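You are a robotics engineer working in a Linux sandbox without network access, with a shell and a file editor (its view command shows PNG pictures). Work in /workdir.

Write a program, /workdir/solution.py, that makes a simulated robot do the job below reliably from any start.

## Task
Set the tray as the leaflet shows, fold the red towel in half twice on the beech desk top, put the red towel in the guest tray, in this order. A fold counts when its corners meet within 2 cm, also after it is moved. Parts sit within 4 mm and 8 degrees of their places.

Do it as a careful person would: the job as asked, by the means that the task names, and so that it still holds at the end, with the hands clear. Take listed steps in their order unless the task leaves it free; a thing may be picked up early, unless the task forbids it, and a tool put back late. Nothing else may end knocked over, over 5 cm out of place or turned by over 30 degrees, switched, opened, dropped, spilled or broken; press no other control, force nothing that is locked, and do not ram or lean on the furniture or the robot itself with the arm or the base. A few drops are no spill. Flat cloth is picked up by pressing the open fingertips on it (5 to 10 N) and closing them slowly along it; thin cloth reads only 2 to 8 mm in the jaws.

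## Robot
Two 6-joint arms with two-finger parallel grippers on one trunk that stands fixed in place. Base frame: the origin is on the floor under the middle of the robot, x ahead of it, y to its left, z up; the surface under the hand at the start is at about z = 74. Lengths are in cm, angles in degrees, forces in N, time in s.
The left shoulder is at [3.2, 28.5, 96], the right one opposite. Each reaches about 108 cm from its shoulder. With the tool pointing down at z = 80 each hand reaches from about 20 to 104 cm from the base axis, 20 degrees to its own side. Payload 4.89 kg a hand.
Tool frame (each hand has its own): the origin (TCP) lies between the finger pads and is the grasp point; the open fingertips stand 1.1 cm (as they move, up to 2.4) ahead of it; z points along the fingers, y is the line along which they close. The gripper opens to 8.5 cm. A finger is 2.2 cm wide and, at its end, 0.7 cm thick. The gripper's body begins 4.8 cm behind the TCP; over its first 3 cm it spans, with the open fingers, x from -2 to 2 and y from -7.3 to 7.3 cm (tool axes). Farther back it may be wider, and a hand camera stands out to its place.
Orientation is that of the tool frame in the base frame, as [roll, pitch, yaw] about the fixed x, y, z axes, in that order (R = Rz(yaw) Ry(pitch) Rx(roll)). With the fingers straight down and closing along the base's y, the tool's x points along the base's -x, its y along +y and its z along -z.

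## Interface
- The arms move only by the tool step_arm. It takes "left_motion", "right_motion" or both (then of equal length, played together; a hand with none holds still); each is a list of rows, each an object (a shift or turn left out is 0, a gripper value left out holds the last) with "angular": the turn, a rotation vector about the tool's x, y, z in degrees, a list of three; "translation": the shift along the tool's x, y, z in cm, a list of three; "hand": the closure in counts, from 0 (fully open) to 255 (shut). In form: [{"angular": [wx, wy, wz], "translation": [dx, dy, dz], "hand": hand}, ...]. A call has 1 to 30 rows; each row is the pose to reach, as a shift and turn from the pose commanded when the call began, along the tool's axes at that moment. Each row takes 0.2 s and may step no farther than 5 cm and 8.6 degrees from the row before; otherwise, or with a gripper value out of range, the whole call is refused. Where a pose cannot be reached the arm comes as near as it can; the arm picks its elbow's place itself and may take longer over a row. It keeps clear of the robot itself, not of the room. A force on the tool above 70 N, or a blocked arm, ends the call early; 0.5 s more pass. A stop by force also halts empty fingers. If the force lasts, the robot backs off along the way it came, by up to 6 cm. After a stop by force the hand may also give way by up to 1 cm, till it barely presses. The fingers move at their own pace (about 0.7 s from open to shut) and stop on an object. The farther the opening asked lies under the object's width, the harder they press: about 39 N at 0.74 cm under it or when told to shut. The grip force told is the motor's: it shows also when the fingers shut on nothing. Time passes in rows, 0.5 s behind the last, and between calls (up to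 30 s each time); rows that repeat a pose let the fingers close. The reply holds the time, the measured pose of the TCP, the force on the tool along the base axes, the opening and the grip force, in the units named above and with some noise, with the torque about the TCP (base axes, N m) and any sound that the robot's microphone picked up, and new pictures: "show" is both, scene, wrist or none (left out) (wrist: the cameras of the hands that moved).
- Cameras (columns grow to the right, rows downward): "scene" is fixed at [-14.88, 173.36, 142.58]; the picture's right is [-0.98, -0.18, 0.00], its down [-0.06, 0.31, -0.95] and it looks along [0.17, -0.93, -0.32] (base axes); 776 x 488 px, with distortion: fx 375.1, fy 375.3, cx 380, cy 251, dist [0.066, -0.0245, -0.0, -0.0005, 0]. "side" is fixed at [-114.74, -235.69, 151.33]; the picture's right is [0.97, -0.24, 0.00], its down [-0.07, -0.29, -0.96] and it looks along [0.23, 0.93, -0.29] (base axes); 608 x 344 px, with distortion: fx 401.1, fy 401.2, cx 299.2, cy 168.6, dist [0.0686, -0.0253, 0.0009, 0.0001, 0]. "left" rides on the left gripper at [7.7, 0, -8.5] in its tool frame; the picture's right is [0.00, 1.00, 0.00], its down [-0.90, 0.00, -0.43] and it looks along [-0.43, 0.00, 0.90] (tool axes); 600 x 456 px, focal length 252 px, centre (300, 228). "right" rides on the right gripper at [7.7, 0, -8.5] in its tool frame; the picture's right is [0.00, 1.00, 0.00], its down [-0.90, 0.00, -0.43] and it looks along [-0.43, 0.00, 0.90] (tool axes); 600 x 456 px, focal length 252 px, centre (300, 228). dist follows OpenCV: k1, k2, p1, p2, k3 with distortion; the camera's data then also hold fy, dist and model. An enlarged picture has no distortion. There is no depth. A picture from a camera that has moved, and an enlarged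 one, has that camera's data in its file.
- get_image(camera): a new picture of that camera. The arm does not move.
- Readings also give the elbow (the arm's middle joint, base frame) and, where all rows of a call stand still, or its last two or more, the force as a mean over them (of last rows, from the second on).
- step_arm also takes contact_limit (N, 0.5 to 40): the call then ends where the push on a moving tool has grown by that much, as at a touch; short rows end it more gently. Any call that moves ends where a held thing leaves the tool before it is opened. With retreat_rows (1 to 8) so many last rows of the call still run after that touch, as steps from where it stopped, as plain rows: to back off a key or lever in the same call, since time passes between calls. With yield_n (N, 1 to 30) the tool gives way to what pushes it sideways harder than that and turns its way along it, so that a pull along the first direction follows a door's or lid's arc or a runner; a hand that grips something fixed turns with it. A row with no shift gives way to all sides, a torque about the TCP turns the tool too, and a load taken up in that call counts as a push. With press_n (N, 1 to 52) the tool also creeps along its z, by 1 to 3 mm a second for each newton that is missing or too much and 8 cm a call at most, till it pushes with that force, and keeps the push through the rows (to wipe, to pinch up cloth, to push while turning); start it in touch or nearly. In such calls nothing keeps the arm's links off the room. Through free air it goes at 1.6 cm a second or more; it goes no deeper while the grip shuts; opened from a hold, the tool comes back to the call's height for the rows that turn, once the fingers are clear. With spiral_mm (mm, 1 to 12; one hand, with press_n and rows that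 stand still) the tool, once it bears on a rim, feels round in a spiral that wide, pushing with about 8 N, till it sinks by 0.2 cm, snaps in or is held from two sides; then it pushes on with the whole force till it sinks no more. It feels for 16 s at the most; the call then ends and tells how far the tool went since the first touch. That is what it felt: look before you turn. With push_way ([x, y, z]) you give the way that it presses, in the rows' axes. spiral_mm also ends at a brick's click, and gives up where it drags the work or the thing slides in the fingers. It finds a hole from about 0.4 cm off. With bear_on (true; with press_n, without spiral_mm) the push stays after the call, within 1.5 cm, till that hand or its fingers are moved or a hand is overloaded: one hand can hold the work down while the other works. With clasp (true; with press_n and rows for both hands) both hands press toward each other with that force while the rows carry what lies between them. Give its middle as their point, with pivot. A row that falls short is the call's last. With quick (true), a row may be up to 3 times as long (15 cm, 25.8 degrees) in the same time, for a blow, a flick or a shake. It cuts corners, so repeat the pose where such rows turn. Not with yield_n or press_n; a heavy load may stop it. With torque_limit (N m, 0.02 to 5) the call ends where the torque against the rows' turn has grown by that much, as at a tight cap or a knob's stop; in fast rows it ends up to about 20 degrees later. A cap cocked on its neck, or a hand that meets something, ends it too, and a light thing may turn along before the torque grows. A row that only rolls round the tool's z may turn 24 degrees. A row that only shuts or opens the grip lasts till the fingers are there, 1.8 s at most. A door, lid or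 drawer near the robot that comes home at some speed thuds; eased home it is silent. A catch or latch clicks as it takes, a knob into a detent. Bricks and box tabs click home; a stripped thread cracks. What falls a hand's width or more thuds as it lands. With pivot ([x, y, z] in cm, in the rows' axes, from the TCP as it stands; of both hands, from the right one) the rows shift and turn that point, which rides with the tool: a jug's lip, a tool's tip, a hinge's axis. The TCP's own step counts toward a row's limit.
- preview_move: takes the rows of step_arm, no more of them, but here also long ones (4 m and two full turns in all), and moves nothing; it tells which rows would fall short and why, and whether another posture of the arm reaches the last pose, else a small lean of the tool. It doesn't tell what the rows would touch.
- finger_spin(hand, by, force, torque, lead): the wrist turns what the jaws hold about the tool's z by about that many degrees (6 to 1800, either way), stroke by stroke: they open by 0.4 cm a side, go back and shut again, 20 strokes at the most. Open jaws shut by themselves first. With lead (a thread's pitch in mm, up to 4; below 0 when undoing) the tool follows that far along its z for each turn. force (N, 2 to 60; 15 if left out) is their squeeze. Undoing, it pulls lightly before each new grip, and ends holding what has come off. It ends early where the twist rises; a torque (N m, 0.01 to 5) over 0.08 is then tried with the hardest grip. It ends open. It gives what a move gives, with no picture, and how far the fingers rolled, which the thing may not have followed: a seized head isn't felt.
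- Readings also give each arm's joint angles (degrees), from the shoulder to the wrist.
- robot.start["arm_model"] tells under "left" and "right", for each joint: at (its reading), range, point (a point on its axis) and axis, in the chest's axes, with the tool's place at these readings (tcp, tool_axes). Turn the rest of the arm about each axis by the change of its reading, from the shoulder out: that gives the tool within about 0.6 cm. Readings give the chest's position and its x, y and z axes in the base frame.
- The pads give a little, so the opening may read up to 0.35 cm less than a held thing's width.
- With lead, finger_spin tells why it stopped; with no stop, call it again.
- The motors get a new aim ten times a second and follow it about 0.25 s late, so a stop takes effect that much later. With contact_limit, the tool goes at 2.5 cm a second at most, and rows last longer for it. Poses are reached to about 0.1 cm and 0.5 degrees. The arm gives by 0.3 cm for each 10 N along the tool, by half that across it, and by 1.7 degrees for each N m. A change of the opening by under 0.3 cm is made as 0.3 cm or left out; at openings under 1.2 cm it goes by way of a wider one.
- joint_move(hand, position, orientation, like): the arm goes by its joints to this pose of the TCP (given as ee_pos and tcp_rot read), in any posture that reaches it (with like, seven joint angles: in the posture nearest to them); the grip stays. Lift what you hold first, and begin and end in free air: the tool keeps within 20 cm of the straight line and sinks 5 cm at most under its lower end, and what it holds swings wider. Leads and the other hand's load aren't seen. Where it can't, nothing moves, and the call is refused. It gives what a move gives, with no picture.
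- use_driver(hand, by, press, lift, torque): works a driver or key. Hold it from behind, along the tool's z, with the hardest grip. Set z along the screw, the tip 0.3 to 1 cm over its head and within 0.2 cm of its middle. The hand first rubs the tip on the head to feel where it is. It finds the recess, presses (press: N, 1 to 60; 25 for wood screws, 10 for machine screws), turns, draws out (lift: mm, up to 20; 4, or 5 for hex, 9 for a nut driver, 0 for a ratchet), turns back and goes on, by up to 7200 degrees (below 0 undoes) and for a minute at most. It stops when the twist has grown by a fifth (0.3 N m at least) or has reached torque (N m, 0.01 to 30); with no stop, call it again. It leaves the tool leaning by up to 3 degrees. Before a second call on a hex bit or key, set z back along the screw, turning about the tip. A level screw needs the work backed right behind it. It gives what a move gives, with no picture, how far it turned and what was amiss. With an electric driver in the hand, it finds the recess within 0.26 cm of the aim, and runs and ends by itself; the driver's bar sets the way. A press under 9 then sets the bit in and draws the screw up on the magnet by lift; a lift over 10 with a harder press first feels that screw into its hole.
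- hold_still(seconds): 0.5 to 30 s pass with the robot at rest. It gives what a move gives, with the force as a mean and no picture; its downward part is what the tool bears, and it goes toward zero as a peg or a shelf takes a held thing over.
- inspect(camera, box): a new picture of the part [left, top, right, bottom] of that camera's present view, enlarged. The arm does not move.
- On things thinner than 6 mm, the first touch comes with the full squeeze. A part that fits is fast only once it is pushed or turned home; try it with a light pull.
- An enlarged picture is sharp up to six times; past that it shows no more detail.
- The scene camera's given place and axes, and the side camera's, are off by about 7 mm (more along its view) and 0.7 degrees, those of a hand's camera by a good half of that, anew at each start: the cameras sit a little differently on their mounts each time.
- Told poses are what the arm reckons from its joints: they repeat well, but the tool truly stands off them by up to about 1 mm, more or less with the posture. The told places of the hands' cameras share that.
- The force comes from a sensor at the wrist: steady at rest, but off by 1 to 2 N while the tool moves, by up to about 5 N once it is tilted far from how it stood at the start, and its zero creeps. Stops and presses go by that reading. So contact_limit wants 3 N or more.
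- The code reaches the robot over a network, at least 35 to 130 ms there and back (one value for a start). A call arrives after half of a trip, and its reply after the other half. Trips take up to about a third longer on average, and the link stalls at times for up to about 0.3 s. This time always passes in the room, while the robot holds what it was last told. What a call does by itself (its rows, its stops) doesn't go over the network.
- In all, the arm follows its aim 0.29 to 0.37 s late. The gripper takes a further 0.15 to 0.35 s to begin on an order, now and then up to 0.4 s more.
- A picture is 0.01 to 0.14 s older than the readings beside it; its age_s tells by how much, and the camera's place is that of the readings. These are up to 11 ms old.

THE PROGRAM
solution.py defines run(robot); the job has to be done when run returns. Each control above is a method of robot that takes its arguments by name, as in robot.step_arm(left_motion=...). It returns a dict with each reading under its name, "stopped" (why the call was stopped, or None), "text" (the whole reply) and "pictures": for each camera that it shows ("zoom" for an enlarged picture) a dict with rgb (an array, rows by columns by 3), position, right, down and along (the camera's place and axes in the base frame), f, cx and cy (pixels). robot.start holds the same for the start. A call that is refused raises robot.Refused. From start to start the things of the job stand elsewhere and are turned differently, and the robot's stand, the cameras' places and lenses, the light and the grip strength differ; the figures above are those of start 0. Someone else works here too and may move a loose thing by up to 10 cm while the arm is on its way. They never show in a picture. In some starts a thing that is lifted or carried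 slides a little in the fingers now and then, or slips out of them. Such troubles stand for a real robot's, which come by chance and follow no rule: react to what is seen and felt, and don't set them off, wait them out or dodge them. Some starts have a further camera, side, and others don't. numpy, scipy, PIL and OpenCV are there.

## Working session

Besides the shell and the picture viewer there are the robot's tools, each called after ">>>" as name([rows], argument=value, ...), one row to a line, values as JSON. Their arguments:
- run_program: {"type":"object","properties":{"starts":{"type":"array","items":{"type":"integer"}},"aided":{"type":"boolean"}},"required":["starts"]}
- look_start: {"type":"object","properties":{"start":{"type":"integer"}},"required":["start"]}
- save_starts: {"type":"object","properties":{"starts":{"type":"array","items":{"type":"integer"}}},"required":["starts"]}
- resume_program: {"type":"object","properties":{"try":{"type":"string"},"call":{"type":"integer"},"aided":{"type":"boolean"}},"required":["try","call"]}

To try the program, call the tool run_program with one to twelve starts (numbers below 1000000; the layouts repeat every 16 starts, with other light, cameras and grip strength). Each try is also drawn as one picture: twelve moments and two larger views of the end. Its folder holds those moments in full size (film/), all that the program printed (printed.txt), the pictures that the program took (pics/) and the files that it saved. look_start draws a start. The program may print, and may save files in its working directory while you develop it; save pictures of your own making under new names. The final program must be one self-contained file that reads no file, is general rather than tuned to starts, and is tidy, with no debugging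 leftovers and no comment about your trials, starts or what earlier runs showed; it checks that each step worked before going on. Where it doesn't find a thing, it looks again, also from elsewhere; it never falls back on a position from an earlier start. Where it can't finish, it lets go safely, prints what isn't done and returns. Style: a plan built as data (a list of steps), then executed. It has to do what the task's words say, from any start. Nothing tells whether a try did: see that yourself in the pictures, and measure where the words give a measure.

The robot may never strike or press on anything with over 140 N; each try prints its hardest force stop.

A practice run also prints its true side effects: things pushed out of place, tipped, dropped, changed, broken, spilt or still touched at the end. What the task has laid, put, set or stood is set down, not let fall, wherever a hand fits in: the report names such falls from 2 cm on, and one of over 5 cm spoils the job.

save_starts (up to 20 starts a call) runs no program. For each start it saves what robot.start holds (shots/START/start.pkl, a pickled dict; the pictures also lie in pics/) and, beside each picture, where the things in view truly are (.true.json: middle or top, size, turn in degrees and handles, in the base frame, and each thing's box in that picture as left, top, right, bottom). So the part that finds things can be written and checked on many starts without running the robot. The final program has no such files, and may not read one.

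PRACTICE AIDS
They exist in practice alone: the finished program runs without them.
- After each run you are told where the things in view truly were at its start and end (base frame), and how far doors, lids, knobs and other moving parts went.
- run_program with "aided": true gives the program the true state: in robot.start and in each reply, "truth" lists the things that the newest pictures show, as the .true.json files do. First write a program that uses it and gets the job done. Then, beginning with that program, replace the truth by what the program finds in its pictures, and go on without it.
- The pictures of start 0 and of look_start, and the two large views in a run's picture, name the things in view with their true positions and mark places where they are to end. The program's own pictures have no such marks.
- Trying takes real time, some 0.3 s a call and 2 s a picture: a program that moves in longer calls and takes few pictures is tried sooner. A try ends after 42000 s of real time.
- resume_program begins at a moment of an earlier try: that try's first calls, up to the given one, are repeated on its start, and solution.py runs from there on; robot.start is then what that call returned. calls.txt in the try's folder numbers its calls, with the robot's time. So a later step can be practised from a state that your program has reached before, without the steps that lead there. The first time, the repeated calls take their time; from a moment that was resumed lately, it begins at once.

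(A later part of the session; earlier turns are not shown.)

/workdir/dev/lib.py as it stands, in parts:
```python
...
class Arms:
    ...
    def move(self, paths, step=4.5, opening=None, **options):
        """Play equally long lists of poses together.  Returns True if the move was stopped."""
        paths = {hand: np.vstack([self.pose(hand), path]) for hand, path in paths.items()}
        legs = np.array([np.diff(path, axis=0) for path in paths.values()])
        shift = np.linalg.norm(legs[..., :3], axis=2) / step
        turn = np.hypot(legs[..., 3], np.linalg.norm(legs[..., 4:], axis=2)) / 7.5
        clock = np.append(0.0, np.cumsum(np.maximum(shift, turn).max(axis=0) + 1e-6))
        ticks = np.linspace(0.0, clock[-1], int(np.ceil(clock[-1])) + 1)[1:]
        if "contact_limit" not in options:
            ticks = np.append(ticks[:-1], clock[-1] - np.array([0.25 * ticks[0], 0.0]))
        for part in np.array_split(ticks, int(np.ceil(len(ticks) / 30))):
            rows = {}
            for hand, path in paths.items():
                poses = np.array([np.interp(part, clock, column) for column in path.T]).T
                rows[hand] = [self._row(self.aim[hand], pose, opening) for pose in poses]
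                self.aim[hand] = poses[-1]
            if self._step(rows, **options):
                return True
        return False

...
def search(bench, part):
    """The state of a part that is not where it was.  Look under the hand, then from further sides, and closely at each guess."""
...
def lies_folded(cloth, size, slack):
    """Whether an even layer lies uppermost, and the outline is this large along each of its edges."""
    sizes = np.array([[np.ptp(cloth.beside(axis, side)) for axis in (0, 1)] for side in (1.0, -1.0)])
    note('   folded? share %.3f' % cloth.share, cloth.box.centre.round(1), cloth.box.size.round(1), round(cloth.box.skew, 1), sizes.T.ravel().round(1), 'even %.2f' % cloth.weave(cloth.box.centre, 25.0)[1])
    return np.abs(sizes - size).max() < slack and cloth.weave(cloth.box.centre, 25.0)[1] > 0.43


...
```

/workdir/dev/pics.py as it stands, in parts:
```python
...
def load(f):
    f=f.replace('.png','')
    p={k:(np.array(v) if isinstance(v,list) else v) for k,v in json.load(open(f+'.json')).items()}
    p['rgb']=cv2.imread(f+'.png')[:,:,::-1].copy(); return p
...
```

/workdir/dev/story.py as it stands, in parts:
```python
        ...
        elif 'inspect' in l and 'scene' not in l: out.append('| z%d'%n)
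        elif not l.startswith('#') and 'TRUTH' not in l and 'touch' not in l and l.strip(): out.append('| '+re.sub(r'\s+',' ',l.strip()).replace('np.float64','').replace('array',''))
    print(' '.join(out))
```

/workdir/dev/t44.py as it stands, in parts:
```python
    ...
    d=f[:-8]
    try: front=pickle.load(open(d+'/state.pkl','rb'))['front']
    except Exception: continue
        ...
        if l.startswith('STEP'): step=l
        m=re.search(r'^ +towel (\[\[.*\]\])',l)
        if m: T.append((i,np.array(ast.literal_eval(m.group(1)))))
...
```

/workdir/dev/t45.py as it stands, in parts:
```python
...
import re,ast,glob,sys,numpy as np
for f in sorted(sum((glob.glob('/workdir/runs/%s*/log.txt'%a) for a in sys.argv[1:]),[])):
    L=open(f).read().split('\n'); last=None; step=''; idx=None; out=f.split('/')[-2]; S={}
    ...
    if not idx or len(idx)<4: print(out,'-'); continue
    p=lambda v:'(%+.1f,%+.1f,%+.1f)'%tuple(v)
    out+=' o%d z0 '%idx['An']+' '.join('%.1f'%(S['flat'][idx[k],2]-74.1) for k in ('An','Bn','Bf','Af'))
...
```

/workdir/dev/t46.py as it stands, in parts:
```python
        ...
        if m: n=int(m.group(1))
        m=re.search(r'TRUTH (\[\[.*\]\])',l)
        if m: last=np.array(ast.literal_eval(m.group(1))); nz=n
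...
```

>>> run_program(starts=[112,113,114,115,116,117,118,119,120,121,122,123], aided=true)

```text
start 112: the program ran to its end; ended at 396 s after 165 calls; force stops 0; side effects: none; picture: runs/058_start112/film.png
truly, at the start (base frame, cm): clay cup middle [91.3, -11.0, 77.6], turned -79.0 degrees; tea strainer middle [79.3, -21.8, 76.4], turned -10.0 degrees; clay lid middle [60.8, -13.8, 75.5], turned -113.0 degrees; sugar pot middle [68.9, -14.8, 76.8], turned -89.0 degrees; red towel middle [72.8, 24.8, 75.5], its own corners [[66.2, 23.9, 74.1], [69.5, 15.1, 74.1], [86.0, 35.7, 74.1], [71.0, 42.4, 74.1]], 42% lying open; beech desk top top [87.8, -6.0, 74.0], turned -90.0 degrees; guest tray top [74.0, -40.5, 74.5], turned -90.0 degrees; guest tray middle [79.6, -40.5, 75.0], turned -90.0 degrees
truly, at the end (base frame, cm): clay cup middle [91.7, -44.8, 78.1], turned -80.0 degrees; tea strainer middle [91.7, -44.7, 80.1], turned -11.0 degrees; clay lid middle [91.8, -44.7, 83.4], turned -115.0 degrees; sugar pot middle [92.0, -35.2, 77.3], turned -85.0 degrees; red towel middle [72.9, -40.8, 74.9], its own corners [[63.8, -34.4, 74.8], [63.9, -33.9, 74.6], [63.5, -34.0, 75.2], [63.6, -34.2, 74.9]], 27% lying open; beech desk top top [87.8, -6.0, 74.0], turned -90.0 degrees; guest tray top [73.7, -39.8, 74.5], turned -92.0 degrees; guest tray middle [79.3, -40.0, 75.0], turned -92.0 degrees

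start 113: the program ran to its end; ended at 429 s after 181 calls; force stops 0; side effects: none; picture: runs/058_start113/film.png
truly, at the start (base frame, cm): clay cup middle [71.5, -27.1, 77.6], turned 155.0 degrees; tea strainer middle [82.7, -26.7, 76.4], turned -173.0 degrees; clay lid middle [64.7, -17.9, 75.5], turned 22.0 degrees; sugar pot middle [87.7, -17.9, 76.8], turned -62.0 degrees; red towel middle [80.9, 11.9, 75.8], its own corners [[72.4, 11.2, 75.2], [78.4, 2.6, 74.1], [93.9, 21.7, 74.1], [77.5, 28.7, 74.1]], 42% lying open; beech desk top top [87.8, -11.0, 74.0], turned -90.0 degrees; guest tray top [74.0, -45.5, 74.5], turned -90.0 degrees; guest tray middle [79.6, -45.5, 75.0], turned -90.0 degrees
truly, at the end (base frame, cm): clay cup middle [92.1, -50.0, 78.1], turned 155.0 degrees; tea strainer middle [92.0, -49.9, 80.1], turned -173.0 degrees; clay lid middle [92.1, -49.9, 83.4], turned 18.0 degrees; sugar pot middle [92.0, -40.5, 77.3], turned -56.0 degrees; red towel middle [73.1, -46.7, 74.9], its own corners [[64.1, -39.5, 75.1], [64.2, -39.5, 74.9], [63.3, -40.5, 74.8], [63.6, -40.2, 74.8]], 27% lying open; beech desk top top [87.8, -11.0, 74.0], turned -90.0 degrees; guest tray top [74.0, -45.5, 74.5], turned -90.0 degrees; guest tray middle [79.6, -45.5, 75.0], turned -90.0 degrees
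once more: the clay lid is not between the fingers

start 114: the program ran to its end; ended at 421 s after 163 calls; force stops 0; side effects: none; picture: runs/058_start114/film.png
truly, at the start (base frame, cm): clay cup middle [92.0, -15.7, 77.6], turned 84.0 degrees; tea strainer middle [73.7, -0.6, 76.4], turned 70.0 degrees; clay lid middle [74.0, -18.0, 75.5], turned 50.0 degrees; sugar pot middle [88.1, -7.6, 76.8], turned 123.0 degrees; red towel middle [75.7, 28.5, 75.7], its own corners [[67.7, 24.6, 74.1], [75.7, 18.7, 74.1], [79.2, 41.4, 74.1], [66.3, 33.5, 74.1]], 32% lying open; beech desk top top [87.8, -1.0, 74.0], turned -90.0 degrees; guest tray top [74.0, -35.5, 74.5], turned -90.0 degrees; guest tray middle [79.6, -35.5, 75.0], turned -90.0 degrees
truly, at the end (base frame, cm): clay cup middle [92.1, -40.0, 78.1], turned 84.0 degrees; tea strainer middle [92.1, -40.1, 80.1], turned 70.0 degrees; clay lid middle [92.2, -40.1, 83.4], turned 50.0 degrees; sugar pot middle [92.0, -30.5, 77.3], turned 128.0 degrees; red towel middle [71.6, 3.6, 75.5], its own corners [[77.6, 0.2, 74.1], [75.1, 1.1, 74.1], [72.2, -6.7, 74.3], [70.5, -5.7, 74.1]], 22% lying open; beech desk top top [87.8, -1.0, 74.0], turned -90.0 degrees; guest tray top [74.0, -35.5, 74.5], turned -90.0 degrees
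once more: the right hand was stopped: stopped in row 5 (right hand): the held thing left the tool; the commanded pose is now the measured one
setback in 'fold it in half again': the hands were stopped: stopped in row 10 (left hand): the held thing left the tool; the commanded pose is now the measured one
stopped instead of spreading again

start 115: the program ran to its end; ended at 423 s after 170 calls; force stops 0; side effects: none; picture: runs/058_start115/film.png
truly, at the start (base frame, cm): clay cup middle [82.2, -17.9, 77.6], turned -1.0 degrees; tea strainer middle [72.3, -5.4, 76.4], turned -6.0 degrees; clay lid middle [65.8, -24.4, 75.5], turned 88.0 degrees; sugar pot middle [87.5, -24.9, 76.8], turned 178.0 degrees; red towel middle [78.2, 27.7, 75.8], its own corners [[70.7, 29.1, 74.1], [73.6, 19.3, 74.1], [90.2, 36.5, 74.1], [80.0, 42.7, 74.2]], 33% lying open; beech desk top top [87.8, -6.0, 74.0], turned -90.0 degrees; guest tray top [74.0, -40.5, 74.5], turned -90.0 degrees; guest tray middle [79.6, -40.5, 75.0], turned -90.0 degrees
truly, at the end (base frame, cm): clay cup middle [91.9, -44.9, 78.1], turned -2.0 degrees; tea strainer middle [91.9, -44.8, 80.1], turned -11.0 degrees; clay lid middle [91.9, -44.9, 83.4], turned 87.0 degrees; sugar pot middle [92.0, -35.4, 77.3], turned -177.0 degrees; red towel middle [72.9, -42.2, 75.5], its own corners [[64.0, -35.6, 74.7], [64.4, -36.6, 74.6], [64.0, -34.8, 75.1], [63.5, -34.9, 74.9]], 25% lying open; beech desk top top [87.8, -6.0, 74.0], turned -90.0 degrees; guest tray top [73.9, -40.3, 74.5], turned -91.0 degrees; guest tray middle [79.5, -40.3, 75.0], turned -91.0 degrees

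start 116: the program ran to its end; ended at 412 s after 163 calls; force stops 0; side effects: none; picture: runs/058_start116/film.png
truly, at the start (base frame, cm): clay cup middle [89.7, -16.5, 77.6], turned 9.0 degrees; tea strainer middle [76.1, -21.8, 76.4], turned -131.0 degrees; clay lid middle [64.5, -9.8, 75.5], turned 168.0 degrees; sugar pot middle [78.2, -13.1, 76.8], turned -149.0 degrees; red towel middle [78.2, 17.1, 75.7], its own corners [[71.7, 15.3, 74.1], [76.5, 7.4, 74.1], [88.9, 26.3, 74.1], [73.6, 33.4, 74.1]], 36% lying open; beech desk top top [87.8, -6.0, 74.0], turned -90.0 degrees; guest tray top [74.0, -40.5, 74.5], turned -90.0 degrees; guest tray middle [79.6, -40.5, 75.0], turned -90.0 degrees
truly, at the end (base frame, cm): clay cup middle [92.0, -45.0, 78.1], turned 9.0 degrees; tea strainer middle [92.0, -45.0, 80.1], turned -161.0 degrees; clay lid middle [92.0, -45.1, 83.4], turned 168.0 degrees; sugar pot middle [92.0, -35.5, 77.3], turned -145.0 degrees; red towel middle [72.7, -41.8, 74.9], its own corners [[63.6, -34.8, 74.7], [64.1, -34.8, 74.6], [64.0, -34.2, 75.2], [64.0, -34.4, 75.0]], 27% lying open; beech desk top top [87.8, -6.0, 74.0], turned -90.0 degrees; guest tray top [74.0, -40.5, 74.5], turned -90.0 degrees; guest tray middle [79.6, -40.5, 75.0], turned -90.0 degrees

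start 117: the program ran to its end; ended at 474 s after 185 calls; force stops 0; side effects: none; picture: runs/058_start117/film.png
truly, at the start (base frame, cm): clay cup middle [84.5, -23.9, 77.6], turned -34.0 degrees; tea strainer middle [74.6, -9.5, 76.4], turned -85.0 degrees; clay lid middle [71.9, -18.8, 75.5], turned 94.0 degrees; sugar pot middle [83.0, -13.6, 76.8], turned 22.0 degrees; red towel middle [81.9, 25.1, 75.9], its own corners [[73.5, 22.8, 74.1], [80.5, 15.5, 74.1], [90.8, 37.2, 74.1], [75.0, 34.7, 75.5]], 31% lying open; beech desk top top [87.8, -6.0, 74.0], turned -90.0 degrees; guest tray top [74.0, -40.5, 74.5], turned -90.0 degrees; guest tray middle [79.6, -40.5, 75.0], turned -90.0 degrees
truly, at the end (base frame, cm): clay cup middle [92.1, -44.9, 78.1], turned -23.0 degrees; tea strainer middle [92.1, -44.9, 80.1], turned -85.0 degrees; clay lid middle [92.1, -44.8, 83.4], turned 94.0 degrees; sugar pot middle [92.0, -35.4, 77.3], turned 26.0 degrees; red towel middle [72.8, -41.9, 75.0], its own corners [[64.0, -34.7, 75.0], [63.9, -34.8, 74.6], [63.0, -35.9, 74.7], [63.3, -35.4, 74.6]], 27% lying open; beech desk top top [87.8, -6.0, 74.0], turned -90.0 degrees; guest tray top [74.0, -40.5, 74.5], turned -90.0 degrees; guest tray middle [79.6, -40.5, 75.0], turned -90.0 degrees
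setback in 'spread the towel out': the towel is not in the right hand

start 118: the program ran to its end; ended at 500 s after 189 calls; force stops 0; side effects: none; picture: runs/058_start118/film.png
truly, at the start (base frame, cm): clay cup middle [89.5, -15.3, 77.6], turned 175.0 degrees; tea strainer middle [89.2, -4.9, 76.4], turned 32.0 degrees; clay lid middle [69.2, -18.0, 75.5], turned -125.0 degrees; sugar pot middle [79.1, -23.5, 76.8], turned -153.0 degrees; red towel middle [81.5, 23.8, 75.7], its own corners [[74.1, 16.3, 74.1], [84.9, 15.6, 74.1], [86.3, 40.2, 74.1], [69.9, 29.2, 74.1]], 37% lying open; beech desk top top [92.8, -6.0, 74.0], turned -90.0 degrees; guest tray top [79.0, -40.5, 74.5], turned -90.0 degrees; guest tray middle [84.6, -40.5, 75.0], turned -90.0 degrees
truly, at the end (base frame, cm): clay cup middle [97.1, -45.1, 78.1], turned -154.0 degrees; tea strainer middle [97.0, -45.1, 80.1], turned 31.0 degrees; clay lid middle [97.1, -45.2, 83.4], turned -125.0 degrees; sugar pot middle [97.0, -35.5, 77.3], turned -147.0 degrees; red towel middle [66.4, 11.3, 74.2], its own corners [[60.6, -8.1, 73.0], [60.7, -7.8, 70.7], [60.7, 31.3, 72.7], [60.6, 30.3, 73.5]], 50% lying open; beech desk top top [92.8, -6.0, 74.0], turned -90.0 degrees; guest tray top [79.0, -40.5, 74.5], turned -90.0 degrees
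once more: the tea strainer is not between the fingers
setback in 'fold it in half': the towel does not lie as it should
stopped instead of spreading again

start 119: the program ran to its end; ended at 535 s after 209 calls; force stops 0; side effects: none; picture: runs/058_start119/film.png
truly, at the start (base frame, cm): clay cup middle [77.9, -9.0, 77.6], turned 172.0 degrees; tea strainer middle [74.5, 1.7, 76.4], turned -169.0 degrees; clay lid middle [67.6, -20.4, 75.5], turned 95.0 degrees; sugar pot middle [86.2, -10.3, 76.8], turned 37.0 degrees; red towel middle [77.7, 31.7, 75.9], its own corners [[68.5, 29.3, 74.4], [75.3, 21.2, 74.1], [89.0, 43.5, 74.1], [72.0, 47.5, 74.1]], 37% lying open; beech desk top top [87.8, -1.0, 74.0], turned -90.0 degrees; guest tray top [74.0, -35.5, 74.5], turned -90.0 degrees; guest tray middle [79.6, -35.5, 75.0], turned -90.0 degrees
truly, at the end (base frame, cm): clay cup middle [92.2, -39.9, 78.1], turned -180.0 degrees; tea strainer middle [92.2, -39.9, 80.1], turned -169.0 degrees; clay lid middle [92.2, -39.8, 83.4], turned 95.0 degrees; sugar pot middle [92.1, -30.5, 77.3], turned 41.0 degrees; red towel middle [60.9, 0.1, 74.4], its own corners [[54.6, -9.9, 73.8], [54.7, -9.7, 73.5], [56.1, -0.6, 74.7], [58.0, -9.8, 75.9]], 26% lying open; beech desk top top [87.8, -1.0, 74.0], turned -90.0 degrees; guest tray top [74.0, -35.5, 74.5], turned -90.0 degrees; guest tray middle [79.6, -35.5, 75.0], turned -90.0 degrees
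once more: the clay cup is not where it was
setback in 'lay it in the tray': the jaws did not close on all layers of the towel
setback in 'lay it in the tray': the jaws did not close on all layers of the towel
setback in 'lay it in the tray': the jaws did not close on all layers of the towel
setback in 'lay it in the tray': the jaws did not close on all layers of the towel
not done: lay it in the tray

start 120: the program ran to its end; ended at 565 s after 213 calls; force stops 0; side effects: none; picture: runs/058_start120/film.png
truly, at the start (base frame, cm): clay cup middle [91.0, -14.1, 77.6], turned 164.0 degrees; tea strainer middle [88.6, -4.6, 76.4], turned 30.0 degrees; clay lid middle [71.3, -16.0, 75.5], turned 136.0 degrees; sugar pot middle [73.3, 1.9, 76.8], turned 103.0 degrees; red towel middle [74.4, 28.1, 75.7], its own corners [[67.5, 28.3, 74.1], [70.7, 19.8, 74.1], [87.4, 37.3, 74.1], [75.8, 44.7, 74.1]], 36% lying open; beech desk top top [87.8, -1.0, 74.0], turned -90.0 degrees; guest tray top [74.0, -35.5, 74.5], turned -90.0 degrees; guest tray middle [79.6, -35.5, 75.0], turned -90.0 degrees
truly, at the end (base frame, cm): clay cup middle [92.0, -40.0, 78.1], turned -176.0 degrees; tea strainer middle [92.0, -40.1, 80.1], turned 30.0 degrees; clay lid middle [92.1, -40.1, 83.4], turned 136.0 degrees; sugar pot middle [92.0, -30.5, 77.3], turned 109.0 degrees; red towel middle [73.4, -37.5, 75.1], its own corners [[65.3, -30.2, 75.1], [65.8, -31.0, 74.8], [64.2, -31.1, 75.4], [63.5, -30.0, 75.5]], 26% lying open; beech desk top top [87.8, -1.0, 74.0], turned -90.0 degrees; guest tray top [74.0, -35.5, 74.5], turned -90.0 degrees; guest tray middle [79.6, -35.5, 75.0], turned -90.0 degrees

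start 121: the program ran to its end; ended at 426 s after 182 calls; force stops 0; side effects: none; picture: runs/058_start121/film.png
truly, at the start (base frame, cm): clay cup middle [91.6, -14.2, 77.6], turned 56.0 degrees; tea strainer middle [82.6, -15.1, 76.4], turned -84.0 degrees; clay lid middle [78.0, -4.6, 75.5], turned -129.0 degrees; sugar pot middle [77.2, -24.0, 76.8], turned -35.0 degrees; red towel middle [81.0, 28.8, 75.7], its own corners [[74.4, 28.1, 74.1], [77.7, 18.9, 74.1], [90.4, 40.5, 74.1], [75.4, 32.6, 74.9]], 30% lying open; beech desk top top [87.8, -6.0, 74.0], turned -90.0 degrees; guest tray top [74.0, -40.5, 74.5], turned -90.0 degrees; guest tray middle [79.6, -40.5, 75.0], turned -90.0 degrees
truly, at the end (base frame, cm): clay cup middle [92.1, -45.0, 78.1], turned 56.0 degrees; tea strainer middle [92.1, -44.8, 80.1], turned -83.0 degrees; clay lid middle [92.2, -44.8, 83.4], turned -129.0 degrees; sugar pot middle [92.0, -35.4, 77.3], turned -30.0 degrees; red towel middle [72.9, -41.8, 74.9], its own corners [[63.5, -35.2, 74.8], [63.6, -34.8, 74.6], [64.1, -34.6, 75.5], [64.2, -34.5, 74.8]], 27% lying open; beech desk top top [87.8, -6.0, 74.0], turned -90.0 degrees; guest tray top [74.0, -40.5, 74.5], turned -90.0 degrees; guest tray middle [79.6, -40.5, 75.0], turned -90.0 degrees
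once more: the tea strainer is not between the fingers

start 122: the program ran to its end; ended at 448 s after 183 calls; force stops 0; side effects: none; picture: runs/058_start122/film.png
truly, at the start (base frame, cm): clay cup middle [79.5, -14.2, 77.6], turned -123.0 degrees; tea strainer middle [90.8, -11.9, 76.4], turned -154.0 degrees; clay lid middle [67.1, -9.8, 75.5], turned 21.0 degrees; sugar pot middle [75.7, -23.7, 76.8], turned 76.0 degrees; red towel middle [81.2, 21.5, 75.9], its own corners [[73.9, 20.5, 74.2], [78.0, 11.7, 74.1], [95.3, 33.2, 74.1], [76.6, 25.1, 74.6]], 32% lying open; beech desk top top [87.8, -6.0, 74.0], turned -90.0 degrees; guest tray top [74.0, -40.5, 74.5], turned -90.0 degrees; guest tray middle [79.6, -40.5, 75.0], turned -90.0 degrees
truly, at the end (base frame, cm): clay cup middle [92.1, -44.9, 78.1], turned -123.0 degrees; tea strainer middle [92.2, -44.8, 80.1], turned -154.0 degrees; clay lid middle [92.3, -44.8, 83.4], turned 21.0 degrees; sugar pot middle [92.1, -35.4, 77.3], turned 80.0 degrees; red towel middle [73.9, -41.7, 74.9], its own corners [[64.8, -35.8, 74.7], [65.0, -35.4, 74.6], [64.4, -34.7, 75.0], [64.5, -34.5, 74.9]], 27% lying open; beech desk top top [87.8, -6.0, 74.0], turned -90.0 degrees; guest tray top [74.0, -40.5, 74.5], turned -90.0 degrees; guest tray middle [79.6, -40.5, 75.0], turned -90.0 degrees

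start 123: the program ran to its end; ended at 503 s after 200 calls; force stops 0; side effects: none; picture: runs/058_start123/film.png
truly, at the start (base frame, cm): clay cup middle [89.7, -11.2, 77.6], turned -20.0 degrees; tea strainer middle [78.2, -8.1, 76.4], turned -60.0 degrees; clay lid middle [66.5, -16.9, 75.5], turned -71.0 degrees; sugar pot middle [65.6, -7.8, 76.8], turned 142.0 degrees; red towel middle [77.0, 30.9, 75.8], its own corners [[67.4, 29.2, 74.1], [77.1, 22.4, 74.1], [82.1, 42.1, 74.1], [67.9, 35.4, 75.8]], 29% lying open; beech desk top top [87.8, -1.0, 74.0], turned -90.0 degrees; guest tray top [74.0, -35.5, 74.5], turned -90.0 degrees; guest tray middle [79.6, -35.5, 75.0], turned -90.0 degrees
truly, at the end (base frame, cm): clay cup middle [92.0, -39.9, 78.1], turned -20.0 degrees; tea strainer middle [91.9, -40.0, 80.1], turned -60.0 degrees; clay lid middle [91.9, -40.0, 83.4], turned -34.0 degrees; sugar pot middle [92.0, -30.5, 77.3], turned 145.0 degrees; red towel middle [73.5, -36.8, 74.9], its own corners [[64.3, -30.5, 74.8], [64.3, -30.0, 74.6], [64.3, -30.0, 74.9], [64.0, -30.7, 74.9]], 26% lying open; beech desk top top [87.8, -1.0, 74.0], turned -90.0 degrees; guest tray top [74.0, -35.5, 74.5], turned -90.0 degrees; guest tray middle [79.6, -35.5, 75.0], turned -90.0 degrees
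```

```bash
cd /workdir && cat > dev/q1.py <<'E'
"""Q runs: corner story.  q1.py RUN [v]; corners are named Lt Lb Rt Rb (left/right, top/bottom after fold 1)"""
import re,ast,glob,sys,numpy as np,pickle
V=len(sys.argv)>2
p=lambda v:'(%+.1f,%+.1f,%+.1f)'%tuple(v)
for f in sorted(glob.glob('/workdir/runs/%s*/log.txt'%sys.argv[1])):
    L=open(f).read().split('\n'); last=None; idx=None; out='== '+f.split('/')[-2]; n=0; step=''; seen=None
    front=57.3 if pickle.load(open(f[:-7]+'state.pkl','rb'))['front']<60 else 62.3
    for l in L:
        m=re.match(r'#(\d+)',l)
        if m: n=int(m.group(1))
        m=re.search(r'TRUTH (\[\[.*\]\])',l) or re.search(r'^ +towel (\[\[.*\]\])',l)
        if m: last=np.array(ast.literal_eval(m.group(1)))
        if l.startswith('STEP'):
            step=l[5:].strip()
            if step=='fold it in half':
                c=last.mean(0); idx={('R' if last[j,1]<c[1] else 'L')+('b' if last[j,0]>c[0] else 't'):j for j in range(4)}
                if len(idx)<4: idx=None
                else: out+='\n  z0 '+' '.join('%s %.1f'%(k,last[idx[k],2]-74.1) for k in ('Lt','Lb','Rt','Rb'))
            elif step.startswith('s'):
                if idx: out+='\n  '+step
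                idx=None
            continue
        if not idx: continue
        if m and (V or 'TRUTH' in l) and not (V and np.array_equal(seen,last)):
            seen=last; C={k:last[j]-(front,0,74.1) for k,j in idx.items()}; d=np.linalg.norm(last[:,None]-last[None],axis=-1).max()
            if d<7: out+='\n  #%d ALL %.1f @%s '%(n,d,p(C['Rb']))+' '.join(k+p(C[k]-C['Rb']) for k in ('Rt','Lt','Lb'))
            elif np.linalg.norm(C['Lt']-C['Lb'])<7 or V: out+='\n  #%d '%n+' '.join('%sb%s t-b%s'%(s,p(C[s+'b']),p(C[s+'t']-C[s+'b'])) for s in 'LR')
            else: out+='\n  #%d '%n+' '.join(k+p(C[k]) for k in ('Lt','Rt'))
        elif 'STOP' in l and 'contact_limit' not in l: out+=' | #%d '%n+l[l.index('STOP'):][:70]
        elif not m and not l.startswith('#') and 'touch' not in l and l.strip() and not re.match(r' +(corner \[|open\?|tray|stowed)',l): out+=' | '+re.sub(r'\s+',' ',l.strip()).replace('np.float64','').replace('array','').replace('folded? share ','')
    print(out)
E
python dev/q1.py 058
```

```text
== 058_start112
  z0 Lt 0.0 Lb 0.1 Rt 0.0 Rb 0.0
  #111 Lt(-2.1,+26.0,-1.2) Rt(-1.7,-13.5,-1.3) | corners [([54.69, 25.62]), ([ 54.82, -13.5 ])] stripe 0.65 | clamped [0.21, 0.16] | tails [([55.47, 30.25]), ([55.7 , -8.75])] [([0.42, 0.19]), ([0.65, 0.31])] | tails [([55. , 30.25]), ([55.13, -8.75])] [([-0.05, 0.19]), ([0.08, 0.31])]
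  #129 Lb(-2.5,+30.4,-1.4) t-b(+0.0,-0.1,+1.0) Rb(-2.7,-8.8,-0.9) t-b(+0.4,+0.0,+0.6) | 0.490 [61.5 10.6] [13.5 39.2] 0.0 [13. 13. 39.5 39. ] even 0.61 | corners [([54.81, 30.25]), ([54.69, -8.75])] | clamped [0.23] | scooped 0.37 | variant 0 0
  #150 ALL 1.2 @(-2.5,-9.1,-0.7) Rt(+0.4,-0.1,+0.3) Lt(-0.1,-0.3,+0.7) Lb(-0.4,-0.6,+0.9) | 0.241 [60.9 0.5] [13.4 19.1] 2.3 [13.5 13.5 18.8 19.2] even 0.66 | clamped [0.39]
  #165 ALL 0.7 @(+6.6,-33.9,+0.5) Rt(-0.1,-0.5,+0.2) Lt(-0.3,-0.3,+0.3) Lb(-0.4,-0.1,+0.6) | 0.268 [ 73.3 -41.1] [19.9 14. ] -1.2 [19.8 19.5 14. 14.8] even 0.64
== 058_start113
  z0 Lt 0.0 Lb 0.0 Rt 0.0 Rb 0.0
  #129 Lt(-2.2,+25.8,-1.3) Rt(-2.3,-13.9,-0.8) | corners [([54.47, 25.5 ]), ([ 54.55, -13.5 ])] stripe -0.38 | clamped [0.21, 0.21] | tails [([55.24, 30.5 ]), ([55.31, -8.75])] [([0.44, 0.5 ]), ([0.51, 0.25])]
  #144 Lb(-2.4,+30.5,-1.0) t-b(+0.1,-0.2,+0.6) Rb(-2.6,-8.2,-0.1) t-b(+0.2,-0.6,+0.1) | 0.491 [61.7 10.9] [13.3 39.3] 0.2 [13.3 13. 39.5 39.1] even 0.64 | corners [([54.82, 30.5 ]), ([54.71, -8.75])] | clamped [0.29] | scooped 1.04 | variant 0 0
  #166 ALL 1.2 @(-2.2,-8.9,-0.2) Rt(+0.2,-0.9,+0.2) Lt(-0.7,-0.1,-0.1) Lb(-0.9,-0.4,+0.0) | 0.250 [60.4 0.8] [13.9 19.2] 4.1 [13.5 14.1 19.2 19.3] even 0.65 | clamped [0.44]
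  #181 ALL 1.3 @(+6.3,-40.2,+0.7) Rt(-0.3,-0.3,+0.0) Lt(+0.6,+0.7,+0.1) Lb(+0.5,+0.7,+0.3) | 0.280 [ 73.4 -47. ] [19.9 14.6] -2.2 [20.3 20. 14.5 15.3] even 0.63
== 058_start114
  z0 Lt 0.0 Lb 0.8 Rt 0.1 Rb 0.1
  #128 Lt(-2.1,+25.6,-1.2) Rt(-2.0,-13.7,-1.3) | corners [([54.73, 25.38]), ([ 54.65, -13.5 ])] stripe 0.58 | clamped [0.2, 0.16] | tails [([55.19, 30.5 ]), ([55.38, -8.75])] [([0.39, 0.56]), ([0.58, 0.19])]
  #143 Lb(-2.0,+30.5,-1.7) t-b(-0.6,-0.3,+1.2) Rb(-1.8,-8.6,-1.0) t-b(-0.5,+0.1,+0.6) | 0.489 [61.7 10.9] [13.3 39.2] 0.5 [13.3 13. 40. 38.9] even 0.60 | corners [([54.7 , 30.38]), ([54.82, -8.75])] | clamped [0.24] | scooped 0.32 | #156 STOP stopped in row 10 (left hand): the held thing left the tool; the  | SETBACK the hands were stopped: stopped in row 10 (left hand): the held thing left the tool; the commanded pose is now the measured one
  #163 Lb(+14.9,-6.7,+0.2) t-b(-1.7,+1.0,-0.2) Rb(+17.8,+1.1,+0.0) t-b(+2.5,-0.9,+0.0) | 0.210 [71.5 3.2] [16.3 16.2] -6.9 [13.6 8.9 13.6 13.4] even 0.33 | flat? share 0.21 [16.3 16.2]
  spread the towel out
== 058_start115
  z0 Lt 0.0 Lb 0.2 Rt 0.0 Rb 0.0
  #116 Lt(-2.0,+25.9,-1.2) Rt(-2.1,-13.6,-0.8) | corners [([54.51, 25.75]), ([ 54.53, -13.5 ])] stripe 0.60 | clamped [0.16, 0.16] | tails [([55.03, 30.25]), ([55.17, -9.25])] [([0.23, 0.12]), ([ 0.37, -0.12])]
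  #131 Lb(-2.6,+29.7,-0.9) t-b(+0.0,+0.3,+0.3) Rb(-1.9,-9.3,-0.9) t-b(-0.4,+0.1,+1.3) | 0.496 [61.5 10.4] [13.3 39.4] 0.9 [13.3 13.5 39.8 39.3] even 0.63 | corners [([54.28, 30. ]), ([54.84, -9.25])] | clamped [0.28] | scooped 0.4 | variant 0 1
  #155 ALL 1.4 @(-1.6,-9.5,-0.4) Rt(-0.1,+0.0,+0.2) Lt(-0.8,-0.7,+0.5) Lb(-0.9,-0.5,+1.0) | 0.243 [60.7 0.3] [13.7 19.1] 3.0 [13.7 14.1 18.1 19.3] even 0.62 | clamped [0.48]
  #170 ALL 1.9 @(+7.1,-36.6,+0.5) Rt(-0.4,+1.0,+0.1) Lt(-0.9,+1.7,+0.3) Lb(-0.4,+1.8,+0.5) | 0.261 [ 72.8 -42.6] [19.3 14.7] -5.2 [20. 17.9 14.6 14.3] even 0.53
== 058_start116
  z0 Lt 0.4 Lb 0.4 Rt 0.0 Rb 0.0
  #112 Lt(-2.8,+25.4,+0.6) Rt(-2.1,-14.0,-1.5) | corners [([54.56, 25.5 ]), ([ 54.35, -13.75])] stripe 0.59 | clamped [0.19, 0.19] | tails [([55.27, 30.5 ]), ([55.17, -8.75])] [([0.47, 0.37]), ([0.37, 0.38])]
  #127 Lb(-2.1,+30.6,-1.5) t-b(-0.4,-0.3,+1.7) Rb(-2.3,-8.6,-1.1) t-b(-0.1,-0.1,+0.9) | 0.493 [61.8 11. ] [13.3 39. ] 0.3 [13.5 13.2 39.5 39. ] even 0.58 | corners [([54.87, 30.5 ]), ([54.94, -8.5 ])] | clamped [0.28] | scooped 0.4 | variant 0 0
  #148 ALL 1.3 @(-1.9,-8.9,-0.8) Rt(+0.1,-0.3,+0.3) Lt(-0.8,+0.4,+0.6) Lb(-0.9,-0.1,+1.0) | 0.242 [60.9 1.2] [13.6 19. ] 3.4 [13.4 14. 19. 18.9] even 0.65 | clamped [0.53]
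  #163 ALL 0.9 @(+6.8,-34.8,+0.5) Rt(-0.5,+0.0,+0.1) Lt(-0.1,+0.4,+0.4) Lb(-0.1,+0.6,+0.6) | 0.274 [ 73.1 -42.1] [19.9 14.5] -5.4 [19.9 19.7 14.3 15.1] even 0.63
== 058_start117
  z0 Lt 1.0 Lb 0.0 Rt 0.0 Rb 0.1
  #134 Lt(-2.5,+25.3,-0.6) Rt(-1.8,-14.1,-1.6) | corners [([54.67, 25.5 ]), ([ 54.45, -13.75])] stripe -0.39 | clamped [0.2, 0.2] | tails [([55.23, 30.5 ]), ([55.24, -8.75])] [([0.43, 0.37]), ([0.44, 0.38])]
  #149 Lb(-2.5,+30.1,-0.8) t-b(+0.1,-0.2,+1.2) Rb(-2.3,-8.7,-0.9) t-b(+0.0,-0.1,+1.1) | 0.498 [61.7 11. ] [13.5 39. ] 0.2 [13.5 13.4 39.5 38.8] even 0.63 | corners [([54.96, 30.25]), ([54.84, -8.5 ])] | clamped [0.29] | scooped 0.53 | variant 0 0
  #170 ALL 1.3 @(-1.9,-9.1,-0.6) Rt(+0.2,-0.3,+0.3) Lt(-0.8,+0.3,+0.1) Lb(-1.0,+0.1,+0.5) | 0.253 [60.8 1.1] [14.1 19.1] 1.4 [13.8 14.3 19. 19.3] even 0.58 | clamped [0.55]
  #185 ALL 1.6 @(+6.0,-35.4,+0.5) Rt(-0.3,-0.5,+0.1) Lt(+0.6,+0.6,+0.0) Lb(+0.7,+0.7,+0.4) | 0.283 [ 73.1 -42.1] [19.8 15.2] -2.3 [20.3 20. 15. 15.5] even 0.58
== 058_start118
  z0 Lt 0.0 Lb 0.3 Rt 0.1 Rb 0.0
  #165 Lt(-1.9,+25.5,-1.6) Rt(-1.9,-13.7,-1.5) | corners [([59.66, 25.75]), ([ 59.54, -13.5 ])] stripe 0.60 | clamped [0.2, 0.2] | tails [([60.15, 31.25]), ([58.31, -8. ])] [([0.35, 1.12]), ([-1.49, 1.13])] | tails [([60.92, 31.25]), ([58.89, -8.25])] [([1.12, 1.12]), ([-0.91, 0.88])]
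  #183 Lb(-1.6,+31.3,-1.4) t-b(-0.1,-1.0,+0.8) Rb(-1.6,-7.8,-3.4) t-b(-0.1,-0.3,+2.3) | 0.488 [66.8 11.3] [13.5 39.1] -1.0 [13.4 11.5 40. 39. ] even 0.58 | SETBACK the towel does not lie as it should
  #189 Lb(-1.6,+31.3,-1.4) t-b(-0.1,-1.0,+0.8) Rb(-1.6,-7.8,-3.4) t-b(-0.1,-0.3,+2.3) | flat? share 0.48 [13.4 38.8]
  spread the towel out
== 058_start119
  z0 Lt 0.0 Lb 1.1 Rt 0.2 Rb 0.0
  #124 Lt(-1.5,+25.2,-1.6) Rt(-2.5,-13.9,-0.9) | corners [([54.65, 25.75]), ([ 54.55, -13.75])] stripe 0.57 | clamped [0.19, 0.19] | tails [([53.4, 29.5]), ([55.27, -9.75])] [([-1.4 , -0.75]), ([ 0.47, -0.5 ])]
  #139 Lb(-1.5,+29.3,-3.1) t-b(-0.4,-0.1,+0.6) Rb(-2.4,-9.8,-0.7) t-b(-0.1,+0.1,+0.4) | 0.483 [61.2 10.1] [13.2 39.5] 1.9 [12.1 13.2 39.9 39.5] even 0.62 | corners [([53.62, 29.75]), ([54.72, -9.75])] | clamped [0.3] | scooped 0.19 | variant 0 1
  #163 Lt(+1.5,-9.4,+1.9) Rt(-2.6,-9.8,-0.4) | 0.245 [61.4 0.3] [13.2 19.5] -0.7 [13.5 13.3 19.5 20. ] even 0.52 | clamped [0.27] | SETBACK the jaws did not close on all layers of the towel
  #175 Lt(+0.7,-9.8,+1.8) Rt(-2.6,-9.9,-0.2) | 0.249 [61.4 0.3] [13.2 19.5] -0.6 [13.5 13.3 19.5 20.3] even 0.53 | clamped [0.27] | SETBACK the jaws did not close on all layers of the towel
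  #187 Lt(+0.7,-9.8,+1.8) Rt(-2.6,-9.9,-0.3) | 0.249 [61.4 0.3] [13.2 19.6] -0.6 [13.5 13.3 19.5 20.1] even 0.53 | clamped [0.27] | SETBACK the jaws did not close on all layers of the towel
  #199 Lt(+0.7,-9.8,+1.8) Rt(-2.6,-9.9,-0.3) | 0.250 [61.4 0.3] [13.3 19.6] -0.8 [13.5 13.3 19.5 20.5] even 0.53 | clamped [0.3] | SETBACK the jaws did not close on all layers of the towel
== 058_start120
  z0 Lt 0.0 Lb 0.1 Rt 0.4 Rb 0.2
  #159 Lt(-1.9,+25.8,-1.5) Rt(-2.7,-13.8,-0.4) | corners [([54.58, 25.5 ]), ([ 54.6, -13.5])] stripe 0.58 | clamped [0.17, 0.2] | tails [([55.08, 30.25]), ([55.09, -9. ])] [([0.28, 0.25]), ([0.29, 0. ])]
  #174 Lb(-2.0,+30.3,-1.5) t-b(-0.1,-0.3,+0.4) Rb(-2.1,-8.9,-0.8) t-b(-0.5,-0.1,+0.9) | 0.485 [61.6 10.6] [13.2 39.2] 0.4 [13. 13.2 39.8 39. ] even 0.61 | corners [([54.47, 30. ]), ([54.63, -9. ])] | clamped [0.28] | scooped 0.25 | variant 0 1
  #198 ALL 2.4 @(-2.2,-8.3,-0.8) Rt(-0.5,-0.2,+0.7) Lt(-0.3,-2.2,+0.8) Lb(+0.9,-1.7,+1.2) | 0.245 [61.4 -0.2] [13.7 19.5] 0.1 [13.8 13.8 18.4 19.6] even 0.53 | clamped [0.36]
  #213 ALL 2.6 @(+8.5,-31.0,+0.7) Rt(-0.5,+0.8,+0.3) Lt(-2.3,+1.0,+0.7) Lb(-1.6,-0.1,+0.6) | 0.272 [ 73.3 -38. ] [19.8 14.6] -5.7 [20.6 18.5 14.3 15.1] even 0.52
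== 058_start121
  z0 Lt 0.0 Lb 0.7 Rt 0.4 Rb 0.0
  #128 Lt(-2.3,+25.7,-1.6) Rt(-2.6,-13.8,-1.1) | corners [([54.46, 25.5 ]), ([ 54.36, -13.5 ])] stripe 0.57 | clamped [0.2, 0.2] | tails [([55.04, 30.5 ]), ([54.99, -9. ])] [([0.24, 0.5 ]), ([0.19, 0. ])]
  #143 Lb(-2.1,+30.1,-1.3) t-b(-0.5,-0.5,+1.2) Rb(-2.5,-9.1,-0.7) t-b(+0.2,+0.5,+1.8) | 0.491 [61.7 10.7] [13.3 39. ] 0.4 [13. 13. 39.5 39. ] even 0.59 | corners [([54.9 , 30.25]), ([54.83, -8.75])] | clamped [0.28] | scooped 0.59 | variant 0 1
  #167 ALL 1.6 @(-2.3,-9.3,-0.7) Rt(+0.2,-0.1,+0.6) Lt(-0.7,+0.6,+0.5) Lb(-0.7,+0.3,+1.4) | 0.243 [60.7 0.8] [13.6 19. ] 2.6 [13.7 13.8 19. 19. ] even 0.64 | clamped [0.45]
  #182 ALL 1.1 @(+6.3,-34.8,+0.5) Rt(-0.1,-0.4,+0.2) Lt(+0.6,+0.3,+0.2) Lb(+0.5,+0.2,+0.9) | 0.274 [ 73.1 -41.9] [19.9 14.4] -3.1 [20. 19.8 14.2 15. ] even 0.61
== 058_start122
  z0 Lt 0.0 Lb 0.0 Rt 0.1 Rb 0.0
  #132 Lt(-2.0,+25.3,-1.5) Rt(-2.2,-13.8,-1.1) | corners [([54.29, 25.5 ]), ([ 54.53, -13.5 ])] stripe 0.64 | clamped [0.15, 0.15] | tails [([55.06, 30. ]), ([55.31, -9.25])] [([ 0.26, -0. ]), ([ 0.51, -0.25])]
  #147 Lb(-2.4,+30.1,-0.9) t-b(+0.1,-0.3,+0.3) Rb(-2.7,-9.2,-0.8) t-b(+0.3,+0.1,+1.6) | 0.492 [61.6 10.4] [13.3 39.3] 0.5 [13.5 13.2 39.3 39. ] even 0.61 | corners [([54.62, 30. ]), ([54.7 , -9.12])] | clamped [0.25] | scooped 0.25 | variant 0 0
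  #168 ALL 1.6 @(-2.4,-8.8,-0.7) Rt(+0.4,-0.1,+0.6) Lt(-1.2,-0.3,+0.8) Lb(-1.0,-0.9,+0.9) | 0.253 [61.3 -0.2] [13.9 19.5] -3.3 [13.9 14.3 19.8 19.6] even 0.65 | clamped [0.4]
  #183 ALL 1.3 @(+7.7,-35.4,+0.5) Rt(-0.2,-0.4,+0.1) Lt(-0.5,+0.9,+0.3) Lb(-0.6,+0.7,+0.4) | 0.276 [ 74. -42.] [20. 14.5] -2.0 [20.3 19.8 14.3 15.3] even 0.64
== 058_start123
  z0 Lt 0.6 Lb 0.4 Rt 0.1 Rb 0.2
  #145 Lt(-2.1,+25.3,-0.1) Rt(-2.1,-13.9,-1.1) | corners [([54.95, 25.5 ]), ([ 54.85, -13.5 ])] stripe 0.60 | clamped [0.16, 0.19] | tails [([53.68, 29.25]), ([ 55.71, -10. ])] [([-1.37, -0.75]), ([ 0.66, -1. ])]
  #160 Lb(-2.3,+28.9,-2.9) t-b(-0.8,+0.1,+2.0) Rb(-2.0,-10.2,-1.1) t-b(+0.0,+0.1,+1.0) | 0.483 [61.6 9.7] [13.1 39.4] 2.2 [12.8 13.1 39.9 39.1] even 0.64 | corners [([53.96, 29.25]), ([ 55.24, -10. ])] | clamped [1.32] | scooped 0.59 | variant 0 1
  #185 ALL 2.3 @(-2.1,-10.1,-1.1) Rt(-0.1,+0.0,+1.0) Lt(+0.1,-0.5,+1.2) Lb(-0.6,-0.2,+2.2) | 0.248 [61.1 -0.4] [13.6 19.2] 1.6 [13.8 13.5 19. 19.3] even 0.65 | clamped [0.59]
  #200 ALL 0.8 @(+7.0,-30.0,+0.5) Rt(+0.0,-0.5,+0.2) Lt(-0.3,-0.7,+0.3) Lb(+0.0,+0.0,+0.3) | 0.264 [ 73.9 -37.1] [19.9 14. ] -1.4 [20. 19.7 14. 14.6] even 0.63
```

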